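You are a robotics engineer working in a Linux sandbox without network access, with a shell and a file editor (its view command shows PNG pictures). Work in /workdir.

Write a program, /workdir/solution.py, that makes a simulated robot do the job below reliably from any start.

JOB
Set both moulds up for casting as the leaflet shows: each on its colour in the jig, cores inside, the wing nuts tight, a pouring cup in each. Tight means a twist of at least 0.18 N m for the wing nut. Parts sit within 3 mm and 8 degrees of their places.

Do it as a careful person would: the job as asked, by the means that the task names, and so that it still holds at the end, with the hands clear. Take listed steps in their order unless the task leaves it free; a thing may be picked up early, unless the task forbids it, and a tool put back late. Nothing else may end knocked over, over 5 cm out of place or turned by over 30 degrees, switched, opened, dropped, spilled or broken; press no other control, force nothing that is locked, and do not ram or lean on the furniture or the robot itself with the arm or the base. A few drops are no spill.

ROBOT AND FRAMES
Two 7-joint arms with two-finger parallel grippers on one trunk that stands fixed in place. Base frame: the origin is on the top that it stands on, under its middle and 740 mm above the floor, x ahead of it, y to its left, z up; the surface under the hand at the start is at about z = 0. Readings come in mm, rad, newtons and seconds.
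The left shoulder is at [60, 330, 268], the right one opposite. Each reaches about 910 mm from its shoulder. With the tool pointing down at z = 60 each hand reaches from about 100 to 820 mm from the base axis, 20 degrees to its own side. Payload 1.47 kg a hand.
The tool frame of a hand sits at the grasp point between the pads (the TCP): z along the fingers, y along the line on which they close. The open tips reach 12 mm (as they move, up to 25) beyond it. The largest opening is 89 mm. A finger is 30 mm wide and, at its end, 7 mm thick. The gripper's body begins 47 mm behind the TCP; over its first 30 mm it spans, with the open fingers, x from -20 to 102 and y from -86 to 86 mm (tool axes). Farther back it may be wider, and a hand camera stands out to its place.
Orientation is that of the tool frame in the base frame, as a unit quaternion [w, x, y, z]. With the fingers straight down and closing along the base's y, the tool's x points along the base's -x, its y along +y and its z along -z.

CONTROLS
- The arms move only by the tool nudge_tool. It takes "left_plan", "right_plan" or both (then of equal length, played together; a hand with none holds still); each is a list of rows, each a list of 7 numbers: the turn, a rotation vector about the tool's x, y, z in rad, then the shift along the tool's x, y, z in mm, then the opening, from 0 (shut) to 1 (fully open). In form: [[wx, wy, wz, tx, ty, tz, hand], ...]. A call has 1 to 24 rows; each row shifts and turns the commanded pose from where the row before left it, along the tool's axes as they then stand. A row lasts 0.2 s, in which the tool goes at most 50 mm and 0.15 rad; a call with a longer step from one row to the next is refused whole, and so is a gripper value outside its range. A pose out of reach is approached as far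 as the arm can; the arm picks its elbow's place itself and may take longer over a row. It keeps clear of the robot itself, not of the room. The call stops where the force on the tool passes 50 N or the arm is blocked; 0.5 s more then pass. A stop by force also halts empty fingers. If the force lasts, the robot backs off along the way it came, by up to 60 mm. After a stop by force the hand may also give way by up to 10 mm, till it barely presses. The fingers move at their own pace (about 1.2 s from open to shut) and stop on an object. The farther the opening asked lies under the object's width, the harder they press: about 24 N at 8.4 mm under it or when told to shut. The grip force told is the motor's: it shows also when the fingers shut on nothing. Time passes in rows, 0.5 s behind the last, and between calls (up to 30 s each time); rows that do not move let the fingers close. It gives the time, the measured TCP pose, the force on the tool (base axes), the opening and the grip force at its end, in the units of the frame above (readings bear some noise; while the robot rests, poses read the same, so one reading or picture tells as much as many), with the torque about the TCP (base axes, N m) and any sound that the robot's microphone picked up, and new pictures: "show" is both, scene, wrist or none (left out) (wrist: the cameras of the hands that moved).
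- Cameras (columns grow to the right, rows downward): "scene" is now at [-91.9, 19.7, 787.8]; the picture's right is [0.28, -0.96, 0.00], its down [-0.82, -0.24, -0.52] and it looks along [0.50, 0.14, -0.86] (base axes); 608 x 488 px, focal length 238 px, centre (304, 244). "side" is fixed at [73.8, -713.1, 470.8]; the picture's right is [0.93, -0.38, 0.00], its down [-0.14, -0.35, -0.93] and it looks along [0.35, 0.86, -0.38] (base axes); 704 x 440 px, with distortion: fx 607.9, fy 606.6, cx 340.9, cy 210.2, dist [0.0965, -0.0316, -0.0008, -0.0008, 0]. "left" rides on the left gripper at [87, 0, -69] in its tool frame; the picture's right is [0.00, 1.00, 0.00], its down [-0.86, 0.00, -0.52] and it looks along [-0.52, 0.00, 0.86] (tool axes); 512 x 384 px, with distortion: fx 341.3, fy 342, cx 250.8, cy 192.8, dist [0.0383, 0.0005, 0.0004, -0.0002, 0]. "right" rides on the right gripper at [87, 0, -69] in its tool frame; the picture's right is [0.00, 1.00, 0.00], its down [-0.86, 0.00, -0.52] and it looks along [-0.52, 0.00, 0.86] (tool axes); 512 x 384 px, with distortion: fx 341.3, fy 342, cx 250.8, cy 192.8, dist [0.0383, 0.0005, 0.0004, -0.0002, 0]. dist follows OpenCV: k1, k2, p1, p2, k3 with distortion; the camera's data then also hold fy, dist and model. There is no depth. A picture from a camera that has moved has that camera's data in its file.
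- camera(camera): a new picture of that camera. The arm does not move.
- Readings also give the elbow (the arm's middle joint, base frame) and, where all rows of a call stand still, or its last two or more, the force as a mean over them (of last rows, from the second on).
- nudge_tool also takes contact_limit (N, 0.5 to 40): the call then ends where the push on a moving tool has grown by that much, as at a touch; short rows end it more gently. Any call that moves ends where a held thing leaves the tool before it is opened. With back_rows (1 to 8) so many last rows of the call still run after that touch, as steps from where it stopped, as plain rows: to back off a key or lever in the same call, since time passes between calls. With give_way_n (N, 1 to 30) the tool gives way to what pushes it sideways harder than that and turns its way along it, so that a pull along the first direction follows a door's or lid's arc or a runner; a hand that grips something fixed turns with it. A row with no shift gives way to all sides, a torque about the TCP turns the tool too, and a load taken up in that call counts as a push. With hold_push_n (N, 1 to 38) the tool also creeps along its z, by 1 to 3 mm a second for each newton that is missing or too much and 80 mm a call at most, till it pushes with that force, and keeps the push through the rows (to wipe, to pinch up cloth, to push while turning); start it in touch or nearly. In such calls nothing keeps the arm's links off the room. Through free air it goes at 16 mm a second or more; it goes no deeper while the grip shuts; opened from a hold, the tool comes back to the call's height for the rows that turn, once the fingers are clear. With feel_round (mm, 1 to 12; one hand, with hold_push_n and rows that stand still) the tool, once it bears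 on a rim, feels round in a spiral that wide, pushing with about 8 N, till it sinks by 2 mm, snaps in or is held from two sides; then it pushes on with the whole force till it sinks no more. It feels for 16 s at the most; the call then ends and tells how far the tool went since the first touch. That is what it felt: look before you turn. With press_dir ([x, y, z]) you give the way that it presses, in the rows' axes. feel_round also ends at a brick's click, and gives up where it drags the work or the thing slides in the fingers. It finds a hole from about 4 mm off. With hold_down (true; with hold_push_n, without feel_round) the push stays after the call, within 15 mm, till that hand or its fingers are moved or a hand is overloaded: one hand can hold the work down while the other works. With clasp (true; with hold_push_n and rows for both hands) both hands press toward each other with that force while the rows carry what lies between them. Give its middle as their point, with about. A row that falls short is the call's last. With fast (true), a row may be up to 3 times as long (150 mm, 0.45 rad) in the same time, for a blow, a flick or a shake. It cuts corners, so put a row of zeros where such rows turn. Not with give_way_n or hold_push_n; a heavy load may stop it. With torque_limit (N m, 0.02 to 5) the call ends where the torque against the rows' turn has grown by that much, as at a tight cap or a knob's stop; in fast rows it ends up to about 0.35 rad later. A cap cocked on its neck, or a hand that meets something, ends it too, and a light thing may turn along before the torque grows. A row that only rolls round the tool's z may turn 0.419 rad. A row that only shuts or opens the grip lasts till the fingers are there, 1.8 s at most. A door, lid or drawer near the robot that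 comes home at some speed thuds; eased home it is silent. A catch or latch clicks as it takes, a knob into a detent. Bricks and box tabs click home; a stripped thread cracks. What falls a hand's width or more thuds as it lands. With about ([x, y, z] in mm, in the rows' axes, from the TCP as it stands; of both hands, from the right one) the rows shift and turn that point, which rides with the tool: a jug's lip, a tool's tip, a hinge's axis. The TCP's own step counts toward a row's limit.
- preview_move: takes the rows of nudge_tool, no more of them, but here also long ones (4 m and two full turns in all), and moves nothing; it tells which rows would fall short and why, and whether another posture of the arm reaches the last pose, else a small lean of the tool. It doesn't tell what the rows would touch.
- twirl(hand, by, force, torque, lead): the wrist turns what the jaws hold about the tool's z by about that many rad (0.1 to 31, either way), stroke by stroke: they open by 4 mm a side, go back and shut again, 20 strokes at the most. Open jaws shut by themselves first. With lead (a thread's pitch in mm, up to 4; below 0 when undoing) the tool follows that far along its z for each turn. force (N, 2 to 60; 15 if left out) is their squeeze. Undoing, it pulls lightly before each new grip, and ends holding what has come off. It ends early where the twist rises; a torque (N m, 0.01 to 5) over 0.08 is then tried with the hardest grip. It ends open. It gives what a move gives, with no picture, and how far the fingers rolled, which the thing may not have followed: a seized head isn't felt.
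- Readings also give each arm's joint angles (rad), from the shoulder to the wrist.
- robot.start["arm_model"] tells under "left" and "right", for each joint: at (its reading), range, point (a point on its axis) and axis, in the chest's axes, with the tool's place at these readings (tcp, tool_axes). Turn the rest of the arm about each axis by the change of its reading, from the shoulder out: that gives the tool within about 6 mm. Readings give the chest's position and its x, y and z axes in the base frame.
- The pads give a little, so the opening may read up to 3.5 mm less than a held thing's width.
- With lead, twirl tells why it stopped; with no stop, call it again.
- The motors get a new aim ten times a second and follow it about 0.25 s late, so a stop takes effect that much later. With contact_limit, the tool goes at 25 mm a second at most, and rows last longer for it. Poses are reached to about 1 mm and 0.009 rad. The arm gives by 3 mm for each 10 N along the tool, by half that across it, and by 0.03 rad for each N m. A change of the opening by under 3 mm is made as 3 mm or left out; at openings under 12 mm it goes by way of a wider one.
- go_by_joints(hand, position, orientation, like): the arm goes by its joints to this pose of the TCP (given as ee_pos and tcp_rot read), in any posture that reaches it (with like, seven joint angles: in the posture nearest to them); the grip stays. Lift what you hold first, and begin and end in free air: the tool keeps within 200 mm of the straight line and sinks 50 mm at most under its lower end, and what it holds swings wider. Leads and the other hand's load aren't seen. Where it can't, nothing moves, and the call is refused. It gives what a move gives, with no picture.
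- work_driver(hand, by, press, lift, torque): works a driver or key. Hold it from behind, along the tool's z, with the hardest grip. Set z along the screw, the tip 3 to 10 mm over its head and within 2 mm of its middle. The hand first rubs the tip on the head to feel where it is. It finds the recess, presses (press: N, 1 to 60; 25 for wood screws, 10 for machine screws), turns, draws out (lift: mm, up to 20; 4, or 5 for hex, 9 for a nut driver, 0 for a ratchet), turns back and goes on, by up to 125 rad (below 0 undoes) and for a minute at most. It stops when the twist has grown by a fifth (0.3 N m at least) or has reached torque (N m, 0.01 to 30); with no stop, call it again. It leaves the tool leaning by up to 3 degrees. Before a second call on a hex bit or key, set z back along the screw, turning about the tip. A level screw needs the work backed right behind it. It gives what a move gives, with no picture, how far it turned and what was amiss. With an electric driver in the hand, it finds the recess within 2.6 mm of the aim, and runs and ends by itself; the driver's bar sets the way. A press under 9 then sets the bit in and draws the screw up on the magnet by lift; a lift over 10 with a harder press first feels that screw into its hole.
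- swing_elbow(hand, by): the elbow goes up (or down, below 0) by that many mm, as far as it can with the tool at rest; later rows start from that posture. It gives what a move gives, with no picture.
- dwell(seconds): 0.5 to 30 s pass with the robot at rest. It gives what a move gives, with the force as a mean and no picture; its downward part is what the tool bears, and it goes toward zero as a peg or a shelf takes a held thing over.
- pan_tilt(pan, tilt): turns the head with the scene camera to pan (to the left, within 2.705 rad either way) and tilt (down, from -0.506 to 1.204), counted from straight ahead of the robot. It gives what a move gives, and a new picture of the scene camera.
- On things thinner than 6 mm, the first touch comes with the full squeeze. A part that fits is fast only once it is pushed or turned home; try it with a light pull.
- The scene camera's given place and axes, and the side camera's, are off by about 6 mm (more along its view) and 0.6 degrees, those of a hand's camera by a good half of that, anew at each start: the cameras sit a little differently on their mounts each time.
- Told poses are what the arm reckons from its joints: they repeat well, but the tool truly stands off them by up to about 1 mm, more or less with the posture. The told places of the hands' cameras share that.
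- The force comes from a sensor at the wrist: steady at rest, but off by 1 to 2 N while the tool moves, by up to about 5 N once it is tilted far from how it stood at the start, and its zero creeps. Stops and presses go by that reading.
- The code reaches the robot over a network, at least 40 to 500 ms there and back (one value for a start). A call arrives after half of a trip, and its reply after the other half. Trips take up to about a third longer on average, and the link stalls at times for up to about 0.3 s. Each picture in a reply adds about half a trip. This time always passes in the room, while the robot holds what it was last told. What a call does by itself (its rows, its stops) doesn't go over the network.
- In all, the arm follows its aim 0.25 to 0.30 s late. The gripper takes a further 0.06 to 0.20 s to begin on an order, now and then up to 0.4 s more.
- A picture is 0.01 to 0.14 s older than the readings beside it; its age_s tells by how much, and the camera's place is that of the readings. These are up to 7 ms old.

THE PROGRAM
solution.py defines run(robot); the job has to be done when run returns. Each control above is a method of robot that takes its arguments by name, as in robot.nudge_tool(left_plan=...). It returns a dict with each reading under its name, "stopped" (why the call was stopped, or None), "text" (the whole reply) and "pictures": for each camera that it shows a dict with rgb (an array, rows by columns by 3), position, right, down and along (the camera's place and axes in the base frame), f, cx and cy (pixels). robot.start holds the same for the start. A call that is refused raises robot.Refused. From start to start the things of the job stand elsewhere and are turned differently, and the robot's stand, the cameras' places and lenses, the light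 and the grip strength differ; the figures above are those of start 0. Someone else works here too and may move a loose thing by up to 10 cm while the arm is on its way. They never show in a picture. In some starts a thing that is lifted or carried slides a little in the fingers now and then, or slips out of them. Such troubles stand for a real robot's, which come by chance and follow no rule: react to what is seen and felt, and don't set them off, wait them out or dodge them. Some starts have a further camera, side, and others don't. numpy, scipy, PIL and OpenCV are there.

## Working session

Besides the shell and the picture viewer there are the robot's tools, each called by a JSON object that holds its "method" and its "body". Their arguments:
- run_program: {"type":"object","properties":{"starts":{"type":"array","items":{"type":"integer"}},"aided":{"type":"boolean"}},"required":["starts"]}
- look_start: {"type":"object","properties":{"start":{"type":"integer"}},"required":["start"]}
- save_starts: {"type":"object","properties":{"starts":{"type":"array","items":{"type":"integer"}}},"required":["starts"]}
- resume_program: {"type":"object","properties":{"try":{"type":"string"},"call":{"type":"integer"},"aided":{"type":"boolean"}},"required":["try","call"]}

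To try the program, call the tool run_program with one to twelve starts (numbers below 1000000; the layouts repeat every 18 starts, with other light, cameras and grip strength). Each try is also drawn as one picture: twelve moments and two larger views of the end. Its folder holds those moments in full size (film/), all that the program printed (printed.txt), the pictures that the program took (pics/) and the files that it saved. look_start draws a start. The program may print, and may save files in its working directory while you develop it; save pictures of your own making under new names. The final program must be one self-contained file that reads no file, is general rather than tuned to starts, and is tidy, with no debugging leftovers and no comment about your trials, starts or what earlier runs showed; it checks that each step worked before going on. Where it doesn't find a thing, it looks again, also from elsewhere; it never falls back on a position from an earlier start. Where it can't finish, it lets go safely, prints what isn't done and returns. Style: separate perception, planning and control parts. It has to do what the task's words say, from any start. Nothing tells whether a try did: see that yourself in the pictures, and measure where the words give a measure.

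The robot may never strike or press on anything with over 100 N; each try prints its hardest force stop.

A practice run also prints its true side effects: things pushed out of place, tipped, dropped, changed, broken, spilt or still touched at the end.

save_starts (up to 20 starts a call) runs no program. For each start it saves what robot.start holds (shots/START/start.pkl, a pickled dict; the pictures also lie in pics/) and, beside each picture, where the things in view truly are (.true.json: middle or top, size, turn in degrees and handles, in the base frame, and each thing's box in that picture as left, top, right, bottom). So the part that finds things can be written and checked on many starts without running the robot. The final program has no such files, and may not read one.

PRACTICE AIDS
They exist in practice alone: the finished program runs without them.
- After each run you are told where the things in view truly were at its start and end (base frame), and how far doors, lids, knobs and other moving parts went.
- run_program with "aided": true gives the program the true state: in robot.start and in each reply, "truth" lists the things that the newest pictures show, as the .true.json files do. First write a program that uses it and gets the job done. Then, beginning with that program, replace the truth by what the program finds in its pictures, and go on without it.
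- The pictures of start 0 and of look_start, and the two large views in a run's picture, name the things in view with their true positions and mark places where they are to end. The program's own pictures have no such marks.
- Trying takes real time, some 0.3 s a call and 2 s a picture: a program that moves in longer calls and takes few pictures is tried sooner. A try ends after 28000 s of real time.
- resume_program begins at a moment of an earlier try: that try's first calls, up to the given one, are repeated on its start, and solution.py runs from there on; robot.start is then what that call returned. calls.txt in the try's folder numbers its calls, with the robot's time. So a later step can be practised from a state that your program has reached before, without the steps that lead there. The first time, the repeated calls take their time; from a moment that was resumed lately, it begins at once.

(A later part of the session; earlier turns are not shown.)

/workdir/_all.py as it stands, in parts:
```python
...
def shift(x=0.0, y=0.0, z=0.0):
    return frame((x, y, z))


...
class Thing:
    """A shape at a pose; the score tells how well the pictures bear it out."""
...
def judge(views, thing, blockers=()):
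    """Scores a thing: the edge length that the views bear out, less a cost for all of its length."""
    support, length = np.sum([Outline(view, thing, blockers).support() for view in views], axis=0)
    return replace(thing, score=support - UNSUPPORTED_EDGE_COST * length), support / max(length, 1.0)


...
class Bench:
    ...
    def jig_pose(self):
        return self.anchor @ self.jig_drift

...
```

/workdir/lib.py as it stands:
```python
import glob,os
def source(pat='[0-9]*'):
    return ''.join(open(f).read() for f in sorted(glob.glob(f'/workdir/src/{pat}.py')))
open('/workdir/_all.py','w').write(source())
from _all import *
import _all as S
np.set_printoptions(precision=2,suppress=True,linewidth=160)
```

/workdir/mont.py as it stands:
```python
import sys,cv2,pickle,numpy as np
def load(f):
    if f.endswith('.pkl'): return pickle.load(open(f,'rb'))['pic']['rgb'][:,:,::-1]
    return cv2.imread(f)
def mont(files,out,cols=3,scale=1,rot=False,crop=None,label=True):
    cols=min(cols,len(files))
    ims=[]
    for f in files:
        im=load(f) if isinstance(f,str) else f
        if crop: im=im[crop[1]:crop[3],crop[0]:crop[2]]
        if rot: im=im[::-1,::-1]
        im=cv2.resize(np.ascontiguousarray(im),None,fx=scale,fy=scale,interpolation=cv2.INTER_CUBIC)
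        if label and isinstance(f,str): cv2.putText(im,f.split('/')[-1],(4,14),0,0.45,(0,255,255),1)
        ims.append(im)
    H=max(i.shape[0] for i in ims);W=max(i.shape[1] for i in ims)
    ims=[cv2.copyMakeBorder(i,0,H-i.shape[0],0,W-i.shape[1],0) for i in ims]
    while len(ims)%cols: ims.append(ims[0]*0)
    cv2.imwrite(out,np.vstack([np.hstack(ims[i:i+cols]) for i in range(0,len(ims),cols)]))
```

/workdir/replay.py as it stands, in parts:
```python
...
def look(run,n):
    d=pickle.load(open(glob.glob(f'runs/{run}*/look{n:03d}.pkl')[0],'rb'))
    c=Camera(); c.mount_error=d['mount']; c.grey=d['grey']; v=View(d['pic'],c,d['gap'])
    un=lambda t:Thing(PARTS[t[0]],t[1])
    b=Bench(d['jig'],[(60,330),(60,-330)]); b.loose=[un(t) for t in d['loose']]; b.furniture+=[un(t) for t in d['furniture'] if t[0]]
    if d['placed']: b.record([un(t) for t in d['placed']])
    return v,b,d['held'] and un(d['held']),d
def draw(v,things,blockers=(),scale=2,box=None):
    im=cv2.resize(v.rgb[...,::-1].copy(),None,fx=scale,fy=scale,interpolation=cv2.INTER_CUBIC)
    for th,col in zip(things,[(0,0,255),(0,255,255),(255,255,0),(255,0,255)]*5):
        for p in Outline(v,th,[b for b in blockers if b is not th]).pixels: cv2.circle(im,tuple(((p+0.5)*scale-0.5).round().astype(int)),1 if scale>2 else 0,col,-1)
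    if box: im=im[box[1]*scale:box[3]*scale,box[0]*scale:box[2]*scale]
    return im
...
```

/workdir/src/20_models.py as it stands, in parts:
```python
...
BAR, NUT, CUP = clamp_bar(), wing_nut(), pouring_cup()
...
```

```bash
cd /workdir; ./lg 021 150
```

```text
== 021_start3
@281 t=397 SEAT wing nut
  confirm wing nut [289.2  437.06  18.72] moved [ 0.04  0.54 -0.83] lean 0 ratio 0.66 col 0.95 [116, 115]
  confirm wing nut [289.16 437.26  18.7 ] moved [-0.03  0.21 -0.02] lean 0 ratio 0.6 col 0.92 [225, 225]
  pick left [289.16 437.26  35.45] pitch 0 w 17.4 open 35.4 26.4 head 195 175 cost 0.0 0.8 0.0
  gripped 16.8 err [ 0.16 -0.23 -0.06] [ 0.   0.3 -0.8]
  held [-0.09 -0.14 -0.15] [ 2.04 -0.01  0.15] ratio 0.55 115 [114, 115, 115, 57, 55]
  jig [ 0.05  0.09 -0.23] 0.59
  insert off [-0.   -0.05] height -0.11 [-3.2  1.8  4.5] False
  started 1.5864139206025243 [-1.8  1.4  2.3] 0.03 None
   stroke 4.85 [ 0.05 -0.07 -0.02] [-0.2  0.3 -0.8] -0.01 16.8 False
   stroke 4.23 [ 0.15  0.23 -0.09] [-0.2 -0.1 -1. ] 0.0 16.8 False
   stroke 3.6 [ 0.05  0.03 -0.67] [ 0.   0.2 -0.9] -0.02 16.8 False
   stroke 2.98 [ 0.05  0.03 -0.54] [-0.1 -0.2 -1. ] 0.01 16.8 False
   stroke 2.35 [ 0.35  0.63 -0.12] [1.  3.7 0.4] 0.03 16.8 False
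   stroke 1.73 [ 0.15  0.23 -0.39] [ 1.2 -0.6 -1.2] -0.01 16.8 False
   stroke 1.1 [-0.05  0.03  0.13] [ 0.3  0.4 -1.1] -0.03 16.4 False
   stroke 0.48 [0.15 0.43 0.36] [ 0.2  0.7 -1.2] -0.03 16.4 False
   stroke -0.15 [ 0.05 -0.37  1.33] [ 0.   0.3 -1. ] -0.08 16.0 True
    twist 0.13 16.0 126
    twist 0.1 16.0 123
    twist 0.12 16.4 119
    twist 0.13 16.4 116
    twist 0.2 16.4 112
    twist 0.25 16.4 109
    twist 0.26 16.4 105
    twist 0.27 16.4 102
    twist 0.54 16.8 98
  jig [-0.04 -0.15 -0.41] 0.65
  seated [-0.25  0.15  0.19] [-0.25 -0.46  1.12] 0.31 0.52
@370 t=546 SEAT wing nut
  confirm wing nut [ 371.62 -246.44   19.55] moved [0.04 0.23 0.  ] lean 0 ratio 0.69 col 0.92 [117, 117]
  confirm wing nut [ 371.61 -246.45   19.55] moved [-0. -0.  0.] lean 0 ratio -0.01 col 1.0 [33, -128]
SETBACK the wing nut isn't where it was
@382 t=562 SEAT wing nut
  confirm wing nut [ 277.88 -239.89   19.55] moved [-0.29  0.62 -0.  ] lean 0 ratio 0.7 col 0.91 [109, 109]
  confirm wing nut [ 278.1  -239.89   19.53] moved [ 0.22 -0.01 -0.02] lean 0 ratio 0.61 col 0.92 [185, 185]
  pick right [ 274.62 -241.86   37.77] pitch 0 w 17.4 open 35.4 26.4 head 187 169 cost 1.2 0.2 0.4
  gripped 16.8 err [0.19 0.1  0.75] [-0.1  0.5  0.3]
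  held [-0.55  0.13  0.58] [0.16 0.24 0.24] ratio 0.53 102 [102, 102, 102, 102, 102]
  put down [345.05 -79.05  19.18] 0 True
@409 t=603 SEAT wing nut
  confirm wing nut [345.77 -78.76  19.55] moved [ 0.69  0.27 -0.  ] lean 0 ratio 0.7 col 0.94 [120, 121]
  confirm wing nut [345.77 -78.79  19.54] moved [ 0.01 -0.03 -0.01] lean 0 ratio 0.61 col 0.94 [238, 238]
  pick right [345.77 -78.79  36.29] pitch 0 w 17.4 open 35.4 26.4 head 168 186 cost 0.0 0.7 0.2
  gripped 17.2 err [0.35 0.33 0.92] [-0.2 -0.1  0.2]
  held [-1.13  0.31  0.63] [-0.76 -0.41 -0.81] ratio 0.55 108 [106, 109, 106, 106, 89]
  jig [ 0.23 -0.09 -0.28] 0.66
  insert off [ 0.54 -0.03] height -0.07 [-1.8 -1.8  4.7] False
  started 1.3300218779396573 [-3.2  0.2  2.9] 0.03 None
   stroke 4.85 [-0.19  0.57 -0.15] [-3.1  1.7  0.1] 0.04 16.8 False
   stroke 4.23 [ 0.31  0.47 -0.32] [-0.1  0.6  0.2] 0.01 16.8 False
   stroke 3.6 [ 0.01  0.27 -0.3 ] [-0.6  2.6  0.1] 0.04 16.8 False
   stroke 2.98 [0.21 0.07 0.03] [0. 1. 0.] 0.04 16.8 False
   stroke 2.35 [ 0.11  0.07 -0.35] [ 0.   0.6 -0.2] 0.03 16.8 False
   stroke 1.73 [ 0.11 -0.03  0.08] [2.4 1.5 0.1] 0.03 16.8 False
   stroke 1.1 [0.01 0.07 0.4 ] [0.7 1.3 0. ] -0.02 16.8 False
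   stroke 0.48 [-0.09  0.07  0.63] [ 0.9  1.8 -2.3] -0.02 16.4 False
   stroke -0.15 [0.51 0.07 0.9 ] [-1.  -0.2 -0.3] -0.05 16.0 True
    twist 0.07 16.0 123
    twist 0.1 16.4 119
    twist 0.13 16.4 116
    twist 0.18 16.4 112
    twist 0.21 16.4 109
    twist 0.33 16.4 105
  jig [-0.18 -0.24 -0.23] 0.63
  seated [-0.87 -0.2   0.25] [-0.47 -0.58  0.61] 0.4 0.57
@494 t=741 SEAT pouring cup
  confirm pouring cup [499.21 423.8   28.74] moved [-0.08  0.27 -0.81] lean 0 ratio 0.8 col 0.77 [230, 230]
  confirm pouring cup [499.44 423.97  28.62] moved [ 0.24  0.17 -0.12] lean 0 ratio 0.8 col 0.67 [476, 471]
  pick left [499.44 423.98  64.16] pitch 0 w 32 open 50 41.0 head 196 184 cost 0.0 0.0 0.0
  gripped 30.0 err [0.58 0.35 0.09] [-0.3 -0.1  0.5]
  held [ 0.25 -0.09  0.04] [ 0.31  0.04 -0.05] ratio 0.64 199 [199, 200, 199, 200, 200]
  jig [-0.08  0.04 -0.52] 0.65
  insert off [ 0.28 -0.37] height 4.53 [-0.1  0.1  1.3] True
  held [-0.13  0.13 -0.13] [-0.11 -0.38  0.08] ratio 0.64 199 [199, 199, 199, 199, 199]
  jig [ 0.14 -0.38 -0.57] 0.63
  insert off [ 0.59 -0.31] height 4.57 [-0.4 -0.1  2.1] True
  held [ 0.24  0.41 -0.08] [-0.55  0.4  -0.06] ratio 0.65 205 [205, 205, 205, 206, 205]
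  jig [ 0.21 -0.3  -0.91] 0.63
  insert off [0.28 0.08] height 4.68 [-0.8  0.   2.1] True
  felt [0.58 0.48 1.48] [-3.5 -2.7  7.6] None
  jig [ 0.01 -0.31 -0.56] 0.6
  seated [-3.68  2.6  -0.3 ] [1.56 2.09 0.57] 0.42 0.66
SETBACK the pouring cup doesn't sit in its place
@534 t=817 SEAT pouring cup
  confirm pouring cup [ 297.94 -211.26   28.77] moved [-0.28 -1.15  0.05] lean 0 ratio 0.78 col 0.91 [225, 222]
  confirm pouring cup [ 297.94 -211.41   28.86] moved [ 0.01 -0.15  0.1 ] lean 0 ratio 0.75 col 0.79 [492, 492]
  pick left [ 297.99 -211.43   58.4 ] pitch 0 w 32 open 50 41.0 head 205 184 cost 0.0 2.3 0.0
  gripped 30.0 err [ 0.13 -0.14 -0.44] [0.  0.3 0.3]
  held [ 0.44 -0.02 -0.76] [ 0.43 -0.1  -0.61] ratio 0.6 186 [186, 186, 184, 171, 187]
  jig [ 0.17 -0.58  0.21] 0.59
  insert off [ 2.06 -0.81] height 24.02 [-0.4  0.6  3.5] True
  held [-1.88 -0.25 -0.28] [-0.05 -3.68 -0.47] ratio 0.63 205 [205, 206, 205, 206, 205]
  jig [ 0.48 -0.2   0.04] 0.59
  insert off [-0.02 -0.32] height 24.15 [0.7 0.  2.8] True
  held [-1.03  0.16 -0.39] [ 0.29 -2.02 -0.83] ratio 0.63 206 [204, 205, 207, 161, 201]
  jig [ 0.14 -0.71  0.24] 0.6
  insert off [ 0.46 -0.23] height 24.07 [-0.6  0.6  2.8] True
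  felt [-0.34 -2.13 22.47] [1.  0.3 7.8] None
  held [-0.2  -0.01 -1.57] [-0.1  -1.37 -0.98] ratio 0.6 200 [202, 202, 201, 203, 201]
  jig [ 0.26 -0.5   0.16] 0.6
  insert off [ 2.28 -0.71] height 23.36 [-0.5  0.6  3.7] True
  felt [ 5.78 -1.31 22.66] [ 0.2 -0.2  6.6] None
  held [-2.52  0.39 -1.7 ] [-0.44 -4.79 -0.05] ratio 0.58 104 [195, 197, 194, 121, 194]
  jig [ 0.21 -0.7   0.05] 0.62
SETBACK the pouring cup has slid too far between the fingers
  held [ 0.32 -0.14 -0.03] [ 0.19  0.17 -0.81] ratio 0.61 212 [212, 209, 210, 209, 211]
  put down [ 298.1  -211.1    30.46] 1 True
@588 t=926 SEAT pouring cup
  confirm pouring cup [ 296.99 -210.     28.77] moved [-0.96  0.98  0.05] lean 0 ratio 0.78 col 0.95 [223, 224]
  confirm pouring cup [ 296.98 -209.99   28.91] moved [-0.01  0.01  0.14] lean 0 ratio 0.69 col 0.87 [487, 487]
  pick left [ 297.   -210.02   58.45] pitch 0 w 32 open 50 41.0 head 191 184 cost 0.0 2.2 0.0
  gripped 29.6 err [-0.09  0.21 -0.43] [0.  0.3 0.8]
  held [ 1.03  0.02 -1.14] [ 0.26  0.2  -0.17] ratio 0.6 190 [190, 190, 190, 164, 187]
  jig [ 0.03 -0.73 -0.08] 0.6
  insert off [ 0.98 -0.31] height 24.18 [-0.3  1.   4.5] True
  held [ 0.13 -0.2  -0.25] [ 0.19  0.2  -0.39] ratio 0.59 183 [185, 183, 183, 190, 183]
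  jig [ 0.11 -0.71  0.04] 0.6
  insert off [ 0.7  -0.76] height 24.16 [0.5 0.1 3.3] True
  held [-0.17 -0.08 -0.05] [ 0.04 -0.28 -0.29] ratio 0.6 190 [191, 192, 189, 189, 189]
  jig [ 0.11 -0.63 -0.04] 0.6
  insert off [-0.25  0.33] height 24.36 [0.2 0.4 3.4] True
  felt [ 1.85  1.53 23.56] [-0.9 -0.2  8. ] None
  held [-0.29  0.22 -0.47] [-0.21 -0.61 -0.03] ratio 0.58 179 [179, 179, 174, 179, 179]
  jig [ 0.1  -0.63  0.06] 0.6
  insert off [ 1.04 -0.08] height 23.93 [0.2 0.1 3.9] True
  felt [ 1.94  0.12 23.43] [-1.5 -0.6  8.2] None
  held [-0.64 -0.1  -0.49] [ 0.15 -1.45 -0.06] ratio 0.57 177 [178, 177, 176, 176, 176]
  jig [ 0.35 -0.39  0.05] 0.61
  insert off [ 1.04 -0.93] height 24.31 [-0.1  0.1  3.7] True
  felt [ 1.84 -0.83 23.61] [-1.4  1.2 11.1] None
SETBACK the pouring cup doesn't go into its place
  go fell short left [ 297.   -210.02   78.45] [ 303.1  -210.54  162.29] None [ 0.4   0.71  1.    1.58 -0.63  1.21  0.59]
  held [-1.1   0.04 -0.59] [-0.01 -2.11 -0.03] ratio 0.57 180 [180, 180, 180, 180, 180]
  put down [ 295.68 -209.65   29.18] 1 True
@636 t=1035 SEAT pouring cup
  confirm pouring cup [ 294.82 -209.1    28.74] moved [-0.66  0.58  0.02] lean 0 ratio 0.8 col 0.94 [226, 225]
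  confirm pouring cup [ 294.9  -209.16   28.73] moved [ 0.08 -0.06 -0.01] lean 0 ratio 0.71 col 0.85 [465, 465]
  pick left [ 294.9  -209.16   58.27] pitch 0 w 32 open 50 41.0 head 186 183 cost 0.0 2.1 0.0
  gripped 29.6 err [-0.15  0.15  0.31] [-0.4  0.2  0.5]
  held [-0.   -0.22 -0.28] [ 0.74 -0.27  0.18] ratio 0.59 185 [185, 185, 185, 151, 193]
  jig [-0.01 -0.67  0.07] 0.6
  insert off [ 1.05 -0.77] height 24.44 [-0.6  0.6  3.7] True
  held [-0.11 -0.15 -0.09] [ 0.02 -0.58  0.09] ratio 0.6 189 [189, 188, 186, 188, 117]
  jig [ 0.22 -0.49 -0.01] 0.6
  insert off [ 0.33 -0.01] height 24.41 [ 0.4 -0.2  2.8] True
  held [ 0.06  0.05 -0.21] [-0.09  0.21 -0.13] ratio 0.59 188 [188, 188, 192, 199, 188]
  jig [ 0.23 -0.46  0.  ] 0.61
  insert off [ 0.96 -0.45] height 24.63 [ 0.5 -0.1  3.1] True
  felt [ 1.66 -0.65 23.93] [-0.3 -0.9  7.1] None
  held [-0.76  0.03 -0.37] [-0.04 -1.33 -0.38] ratio 0.58 189 [188, 76, 188, 189, 188]
  jig [ 0.17 -0.39  0.14] 0.6
  insert off [1.25 0.1 ] height 24.18 [ 0.2 -0.3  3.7] True
  felt [ 2.25 -1.7  23.38] [-1.9  1.1 10.4] None
  held [ 0.31  0.15 -0.92] [-0.17 -0.55 -0.42] ratio 0.57 170 [172, 173, 105, 173, 170]
  jig [ 0.11 -0.78  0.03] 0.6
  insert off [ 0.87 -0.4 ] height 24.79 [ 0.8 -0.5  3.8] True
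  felt [ 2.27  0.9  24.49] [-1.4 -0.8  7.4] None
SETBACK the pouring cup doesn't go into its place
  held [ 0.44  0.06 -0.4 ] [-0.16  0.48 -0.47] ratio 0.56 165 [166, 166, 168, 165, 166]
  put down [ 296.09 -209.     29.92] 0 True
@685 t=1146 SEAT pouring cup
  confirm pouring cup [ 295.38 -207.66   28.73] moved [-0.75  1.34  0.01] lean 0 ratio 0.79 col 0.94 [223, 216]
  confirm pouring cup [ 295.59 -207.73   28.68] moved [ 0.21 -0.07 -0.05] lean 0 ratio 0.7 col 0.87 [443, 431]
  pick left [ 295.6  -207.74   58.22] pitch 0 w 32 open 50 41.0 head 181 184 cost 0.0 2.1 0.0
  gripped 30.0 err [-0.21  0.08 -0.31] [ 0.  -0.4  0.9]
  held [-0.25 -0.17  0.09] [ 0.63 -0.16  0.1 ] ratio 0.61 188 [188, 188, 188, 188, 188]
  jig [ 0.1  -0.58 -0.01] 0.59
  insert off [ 1.69 -0.67] height 24.44 [-0.3 -0.4  2.2] True
  held [-0.13 -0.09 -0.43] [ 0.02 -0.99 -0.64] ratio 0.62 207 [206, 209, 208, 207, 208]
  jig [ 0.1  -0.46  0.19] 0.6
  insert off [ 0.58 -0.94] height 24.35 [ 0.4 -0.1  2.7] True
  held [-0.71  0.19 -0.34] [-0.33 -1.21  0.02] ratio 0.6 198 [204, 204, 198, 198, 198]
  jig [-0.1  -0.37  0.1 ] 0.59
  insert off [ 1.17 -0.53] height 24.64 [ 0.6 -0.3  3.4] True
  felt [ 1.37 -1.13 23.74] [-1.3  1.8 10.3] None
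  held [ 0.17  0.33 -0.22] [-0.51  0.38  0.75] ratio 0.58 185 [184, 188, 176, 185, 185]
  jig [ 0.02 -0.45  0.06] 0.6
  insert off [ 0.56 -0.6 ] height 24.28 [ 0.4 -0.6  3. ] True
  felt [-0.34  1.4  23.98] [-0.5 -1.4  7.6] None
  held [-0.87 -0.14 -0.3 ] [ 0.28 -1.26  0.13] ratio 0.58 182 [182, 182, 98, 182, 182]
  jig [-0.03 -0.62  0.03] 0.61
  insert off [ 0.63 -0.2 ] height 23.95 [ 0.8 -0.6  4.2] True
  felt [-0.47 -1.9  23.65] [0.8 0.6 8.8] None
SETBACK the pouring cup doesn't go into its place
  go fell short left [ 295.6  -207.74   78.22] [ 297.93 -207.7   162.12] None [ 0.37  0.73  1.05  1.59 -0.66  1.23  0.43]
  held [-0.54 -0.2  -0.63] [ 0.21 -1.35 -0.23] ratio 0.59 193 [194, 194, 194, 193, 194]
  put down [ 295.4  -207.65   29.21] 0 True
@732 t=1255 SEAT pouring cup
  confirm pouring cup [ 295.1  -207.09   28.73] moved [-0.25  0.57  0.01] lean 0 ratio 0.78 col 0.94 [216, 211]
  confirm pouring cup [ 294.97 -207.08   28.76] moved [-0.13  0.01  0.03] lean 0 ratio 0.72 col 0.88 [452, 452]
  pick left [ 294.97 -207.09   58.3 ] pitch 0 w 32 open 50 41.0 head 176 184 cost 0.0 2.1 0.0
  gripped 30.0 err [-0.44 -0.46 -0.45] [ 0.1 -0.4  0.5]
  held [ 0.    0.42 -0.06] [-0.48 -0.14 -0.84] ratio 0.63 199 [199, 198, 199, 206, 108]
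  jig [-0.12 -0.53 -0.03] 0.59
  insert off [ 1.1  -0.36] height 23.88 [ 0.6 -0.7  2.9] True
  held [-1.51 -0.25 -0.03] [ 0.38 -2.32 -0.91] ratio 0.63 208 [208, 202, 202, 202, 200]
  jig [-0.07 -0.54  0.04] 0.6
  insert off [ 0.92 -0.17] height 24.05 [ 0.  -0.1  2.8] True
  held [-0.36  0.05 -0.2 ] [-0.08 -0.79 -0.44] ratio 0.65 217 [215, 215, 216, 161, 217]
  jig [ 0.04 -0.42 -0.04] 0.59
  insert off [ 0.18 -0.32] height 24.09 [ 0.7 -0.2  2.7] True
  felt [-0.12  2.08 23.09] [-0.6 -1.8  8.2] None
  held [ 0.07 -0.28 -1.16] [ 0.44 -1.13  0.24] ratio 0.58 189 [190, 190, 189, 191, 194]
  jig [ 0.03 -0.31  0.  ] 0.61
  insert off [ 1.46 -0.61] height 23.63 [ 0.5 -0.5  3.5] True
  felt [ 3.66  1.99 23.03] [-1.4 -0.3  8.3] None
  held [-0.09  0.11 -1.08] [-0.06  0.29 -0.46] ratio 0.59 195 [194, 197, 198, 63, 197]
  jig [-0.08 -0.44  0.18] 0.59
  insert off [ 0.52 -0.21] height 24.11 [ 0.3 -0.5  4.2] True
  felt [ 1.92  0.99 23.61] [-1.1 -0.6  7.8] None
SETBACK the pouring cup doesn't go into its place
  held [-0.35 -0.1  -0.81] [ 0.17 -1.54 -0.46] ratio 0.61 210 [211, 211, 210, 211, 211]
  put down [ 294.72 -206.39   29.54] 1 True
@782 t=1369 SEAT pouring cup
  confirm pouring cup [ 294.96 -205.79   28.72] moved [ 0.17  0.44 -0.  ] lean 0 ratio 0.78 col 0.95 [220, 222]
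  confirm pouring cup [ 294.9  -205.71   28.8 ] moved [-0.06  0.08  0.09] lean 0 ratio 0.73 col 0.93 [473, 473]
  pick left [ 294.9  -205.72   58.34] pitch 0 w 32 open 50 41.0 head 171 184 cost 0.0 2.1 0.0
  gripped 30.0 err [ 0.47 -0.15 -0.23] [ 0.1 -0.5  0.3]
  held [-0.34  0.02  0.33] [ 0.03 -0.32 -0.4 ] ratio 0.61 190 [191, 189, 190, 189, 105]
  jig [-0.06 -0.3   0.02] 0.59
  insert off [ 1.26 -0.53] height 24.19 [-0.1 -0.4  0.9] True
  held [-0.71  0.07 -0.  ] [ 0.2  -1.18 -0.41] ratio 0.61 193 [192, 191, 193, 191, 133]
  jig [-0.14 -0.5   0.02] 0.59
  insert off [0.32 0.04] height 24.13 [ 0.1 -0.5  0. ] True
  held [ 0.03 -0.32 -0.06] [ 0.26 -0.28 -0.44] ratio 0.61 194 [193, 195, 200, 97, 195]
  jig [ 0.24 -0.15 -0.1 ] 0.6
  insert off [ 0.84 -0.89] height 24.0 [-0.5 -0.3  2.5] True
  felt [ 1.04  0.21 22.7 ] [ 0.5 -0.8  7.8] None
  held [-1.24  0.15 -1.24] [-0.08 -2.86 -0.06] ratio 0.58 192 [128, 82, 193, 192, 194]
  jig [-0.02 -0.3  -0.2 ] 0.61
  insert off [0.49 0.16] height 23.93 [ 0.2 -0.6  2.4] True
  felt [ 0.59  2.16 22.83] [-0.4 -1.2  8.2] None
  held [ 0.75  0.26 -1.24] [-0.36  0.76 -0.65] ratio 0.61 205 [204, 204, 148, 205, 208]
  jig [ 0.16 -0.36  0.11] 0.6
  insert off [ 1.25 -0.65] height 23.68 [ 0.8 -0.6  3.6] True
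  felt [ 3.45 -0.35 23.48] [-1.1 -0.3  7.5] None
SETBACK the pouring cup doesn't go into its place
  go fell short left [ 294.9  -205.72   78.34] [ 288.94 -204.98  162.13] None [ 0.34  0.74  1.11  1.62 -0.69  1.24  0.26]
  held [-0.88 -0.19 -0.94] [ 0.21 -1.94 -0.08] ratio 0.6 201 [202, 202, 202, 202, 201]
  put down [ 295.31 -205.43   29.52] 0 True
@829 t=1477 SEAT pouring cup
  confirm pouring cup [ 295.42 -205.09   28.73] moved [0.05 0.34 0.01] lean 0 ratio 0.79 col 0.97 [226, 215]
  confirm pouring cup [ 295.38 -205.08   28.76] moved [-0.04  0.01  0.03] lean 0 ratio 0.75 col 0.86 [471, 471]
  pick left [ 295.39 -205.08   58.3 ] pitch 0 w 32 open 50 41.0 head 188 184 cost 0.0 2.1 0.0
  gripped 30.0 err [ 0.48  0.14 -0.33] [-0.1 -0.4  0.2]
  held [-0.12 -0.31  0.19] [ 0.83 -0.22 -0.44] ratio 0.61 191 [190, 190, 190, 190, 191]
  jig [ 0.09 -0.2   0.08] 0.59
  insert off [ 1.53 -0.89] height 23.8 [-0.7 -0.2  3.2] True
  held [-0.33  0.02 -0.2 ] [-0.12 -0.81 -0.31] ratio 0.62 196 [195, 193, 195, 193, 58]
  jig [ 0.15 -0.11 -0.02] 0.59
  insert off [ 0.57 -0.28] height 23.98 [ 0.6 -0.4  2.7] True
  held [-0.65  0.17 -0.26] [-0.22 -1.02 -0.27] ratio 0.63 199 [199, 200, 199, 198, 199]
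  jig [ 0.17 -0.04  0.09] 0.6
  insert off [ 0.76 -0.3 ] height 24.01 [ 0.5 -0.6  3.1] True
  felt [-1.14  1.8  23.21] [-0.5 -1.   6.7] None
  held [-1.42  0.07 -0.73] [ 0.12 -2.85 -0.27] ratio 0.57 175 [173, 174, 179, 173, 175]
  jig [ 0.09 -0.44  0.15] 0.61
  insert off [ 0.5  -0.41] height 23.41 [ 0.4 -0.6  2.6] True
  felt [ 1.8   0.49 22.81] [-1.2 -1.2  6.7] None
  held [-0.62  0.1  -1.45] [-0.34 -2.12 -0.25] ratio 0.57 184 [185, 120, 186, 186, 187]
  jig [-0.   -0.49 -0.01] 0.6
  insert off [ 0.01 -0.09] height 24.32 [-0.1 -0.2  2.2] True
  felt [ 0.31  0.41 22.52] [-1.5 -0.2  8.2] None
SETBACK the pouring cup doesn't go into its place
  go fell short left [ 295.39 -205.08   78.3 ] [ 302.51 -204.66  160.86] None [ 0.36  0.72  1.04  1.59 -0.65  1.22  0.53]
  held [ 0.06 -0.04 -1.59] [-0.01 -0.32 -0.28] ratio 0.56 179 [178, 178, 177, 177, 178]
  put down [ 294.86 -204.49   29.46] 0 True
@876 t=1586 SEAT pouring cup
  confirm pouring cup [ 294.93 -204.23   28.72] moved [0.05 0.21 0.  ] lean 0 ratio 0.8 col 0.95 [223, 223]
  confirm pouring cup [ 294.92 -204.31   28.7 ] moved [-0.01 -0.08 -0.03] lean 0 ratio 0.74 col 0.84 [481, 481]
  pick left [ 294.93 -204.32   58.24] pitch 0 w 32 open 50 41.0 head 186 184 cost 0.0 2.1 0.0
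  gripped 30.0 err [ 0.51 -0.18 -0.38] [-0.4 -0.1  0.2]
  held [ 0.07  0.39 -0.16] [-0.56 -0.07 -0.46] ratio 0.6 183 [183, 183, 183, 107, 189]
  jig [ 0.03 -0.11  0.08] 0.59
  insert off [ 0.64 -1.33] height 24.35 [ 0.1 -0.1  2.4] True
  held [-1.52 -0.34 -0.15] [ 0.7  -2.77 -0.28] ratio 0.61 189 [191, 190, 189, 190, 109]
  jig [-0.18 -0.35 -0.02] 0.6
  insert off [ 0.01 -0.06] height 24.02 [ 0.3 -0.5  2.4] True
  held [-0.95  0.09 -0.26] [ 0.04 -1.56 -0.58] ratio 0.6 186 [191, 188, 186, 187, 186]
  jig [-0.08 -0.16 -0.01] 0.6
  insert off [ 0.76 -0.68] height 24.06 [ 0.2 -0.6  1.7] True
  felt [-1.14 -2.68 22.96] [ 1.1 -0.8  6.5] None
  held [-0.31 -0.06 -1.81] [-0.16 -2.13  0.28] ratio 0.54 162 [164, 170, 141, 170, 169]
  jig [-0.11 -0.24  0.09] 0.6
  insert off [ 1.11 -0.73] height 24.2 [ 0.3 -0.4  2.8] True
  felt [ 0.51 -1.13 23.6 ] [0.9 0.2 6.4] None
  held [-0.86 -0.09 -0.58] [ 0.19 -1.19 -0.71] ratio 0.6 199 [200, 200, 199, 200, 198]
  jig [-0.14  0.03  0.08] 0.61
  insert off [-0.05 -0.68] height 24.34 [ 0.2 -0.4  3. ] True
  felt [ 2.05 -1.18 23.64] [-1.5  1.   7.8] None
SETBACK the pouring cup doesn't go into its place
  go fell short left [ 294.93 -204.32   78.24] [ 300.97 -204.81  161.34] None [ 0.36  0.73  1.05  1.59 -0.66  1.23  0.52]
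  held [-0.    0.05 -0.67] [ 0.23 -0.96 -1.06] ratio 0.55 180 [182, 180, 182, 181, 181]
  put down [ 294.65 -204.86   29.19] 0 True
@923 t=1695 SEAT pouring cup
  confirm pouring cup [ 294.16 -203.89   28.72] moved [-0.44  1.03  0.  ] lean 0 ratio 0.8 col 0.94 [221, 229]
  confirm pouring cup [ 294.36 -203.95   28.62] moved [ 0.2  -0.06 -0.1 ] lean 0 ratio 0.74 col 0.8 [462, 461]
  pick left [ 294.35 -203.94   64.16] pitch 0 w 32 open 50 41.0 head 189 184 cost 0.0 2.1 0.0
  gripped 29.6 err [0.51 0.69 0.09] [-0.3 -0.1  0.1]
  held [ 0.18 -0.05 -0.21] [ 0.33 -0.31  0.84] ratio 0.61 185 [185, 185, 186, 184, 186]
  jig [ 0.08 -0.19 -0.15] 0.6
  insert off [ 1.56 -1.08] height 24.13 [-0.6 -0.3  2. ] True
  held [-1.55 -0.02 -0.4 ] [ 0.03 -2.39 -0.13] ratio 0.61 187 [187, 187, 184, 187, 115]
  jig [ 0.13 -0.09 -0.01] 0.61
  insert off [ 0.7  -0.12] height 24.47 [-0.1 -0.6  2.5] True
  held [-0.51  0.04 -0.12] [ 0.08 -0.69  0.49] ratio 0.61 189 [191, 190, 190, 193, 190]
  jig [-0.02 -0.2  -0.09] 0.6
  insert off [ 0.63 -0.72] height 24.35 [ 0.1 -0.3  2.6] True
  felt [ 2.63 -0.42 23.35] [-1.2 -0.7  6. ] None
  held [-0.8   0.47 -1.25] [-0.95 -2.42  1.13] ratio 0.56 168 [150, 83, 178, 106, 179]
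  jig [-0.16 -0.19 -0.06] 0.6
  insert off [ 1.34 -0.77] height 24.37 [ 0.5 -0.2  3.1] True
  felt [-1.86  0.13 24.27] [ 0.8 -0.6  6.3] None
  held [-0.87 -0.52 -0.31] [ 0.64 -0.97 -0.89] ratio 0.61 193 [193, 193, 193, 194, 191]
  jig [-0.11 -0.    0.05] 0.62
  insert off [ 1.1 -0.3] height 24.16 [ 0.2 -0.3  3.1] True
  felt [-1.1   0.4  23.46] [ 0.2 -0.1  8.4] None
SETBACK the pouring cup doesn't go into its place
  go fell short left [ 294.35 -203.94   84.16] [ 291.   -202.18  167.3 ] None [ 0.35  0.7   1.07  1.62 -0.64  1.22  0.55]
  held [ 0.27  0.08 -0.81] [ 0.08 -0.18 -0.92] ratio 0.57 171 [171, 171, 171, 171, 171]
  put down [ 294.44 -204.65   29.13] 0 True
@970 t=1806 end
Setback: the pouring cup doesn't go into its place.
Setback: the pouring cup doesn't go into its place.
Setback: the pouring cup doesn't go into its place.
Setback: the pouring cup doesn't go into its place.
Setback: the pouring cup doesn't go into its place.
Setback: the pouring cup doesn't go into its place.
Not done: the pouring cup isn't in its place.
Not done: the pouring cup isn't in its place.
```

```bash
cd /workdir; R=runs/021_start3; n=$(grep -B3 -m1 'seated \[-3.68' $R/log.txt | grep -o 'look[0-9]*' | tail -1); echo $n; ls $R/film | tr '\n' ' '; rm -f m1.png; python - <<E
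from replay import *
v,b,h,d=look('021',int('$n'[4:]))
ims=[]
for sink in (20.4,16):
    t=Thing(CUP,b.jig_pose@shift(0,36,50.4-sink)); ims.append(draw(v,[t],b.set_up,scale=3,box=(160,90,350,290)))
    print(sink,judge([v],t,b.set_up)[1])
mont(ims,'m1.png')
E
```

```text
look081
00_396s.png 01_464s.png 02_518s.png 03_605s.png 04_710s.png 05_787s.png 06_932s.png 07_1035s.png 08_1219s.png 09_1425s.png 10_1579s.png 11_1812s.png 20.4 0.1845650833408943
16 0.35442590925802747
```

View /workdir/m1.png

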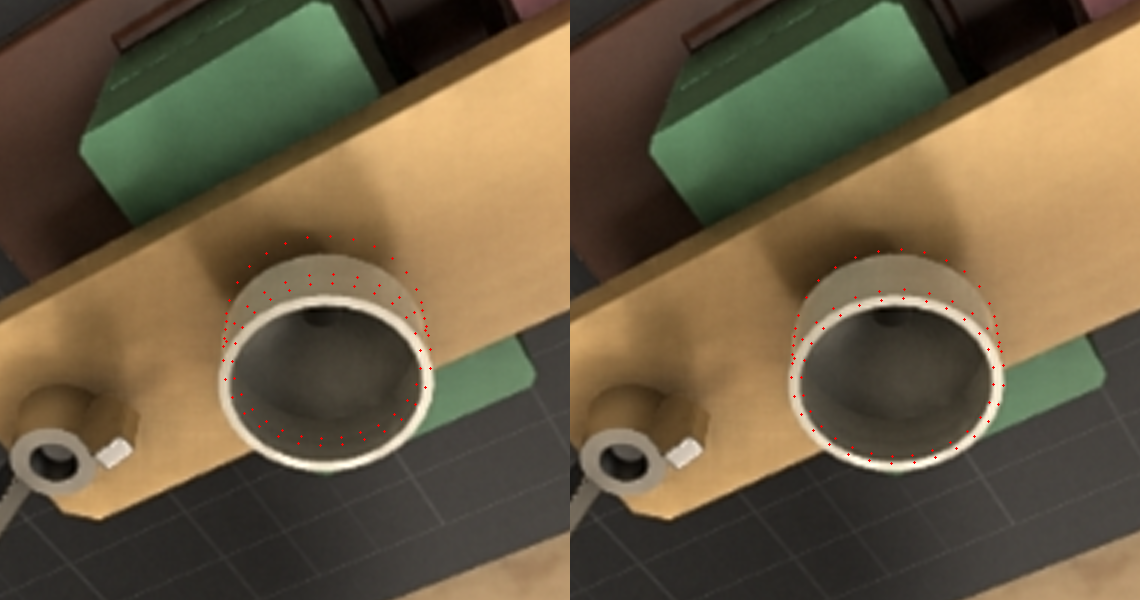

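```bash
cd /workdir; ls; wc -l src/*; cat build.py; cat lg
```

```text
_all.py
a.txt
b.txt
build.py
dataset.py
dev
lg
lib.py
m1.png
m2.png
mont.py
pics
replay.py
runs
shots
solution.py
src
start0
t_bias.py
t_cal.py
t_cav.py
t_close.py
t_col.py
t_det.py
t_dims.py
t_geo.py
t_geo2.py
t_jig.py
t_jig2.py
t_jig3.py
t_off.py
t_scale.py
t_seed.py
t_small.py
truth.py
   16 src/00_head.py
  232 src/10_geometry.py
  151 src/20_models.py
  292 src/30_vision.py
   30 src/35_scene.py
  138 src/36_parts.py
  153 src/38_bench.py
  260 src/40_planning.py
  122 src/50_control.py
  357 src/55_work.py
   45 src/60_job.py
 1796 total
"""python build.py [dev names] [resume=runs/NNN_startS/stateN.pkl]; no arguments: the final file."""
import sys,glob,re,os
src=''.join(open(f).read() for f in sorted(glob.glob('/workdir/src/[0-9]*.py')))
if len(sys.argv)==1: src=re.sub(r'(?m)^.*\b(LOG|CHECKPOINT)\(.*\n','',src)
for name in sys.argv[1:]:
    if name.startswith('resume='):
        run,n=name[7:].split(':'); f=glob.glob(f'/workdir/runs/{run}*/state{n}.pkl'); assert len(f)==1,f
        src+=f'\nRESUME = {f[0]!r}\n'; print(f[0])
    else: src+=open(f'/workdir/dev/{name}.py').read()
open('/workdir/solution.py','w').write(src)
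compile(src,'solution.py','exec')
#!/bin/bash
# lg RUNPREFIX [width]
for d in /workdir/runs/$1*; do echo "== $(basename $d)"; grep -v '^  look' $d/log.txt | cut -c1-${2:-190}; cat $d/printed.txt | tail -8; done
```

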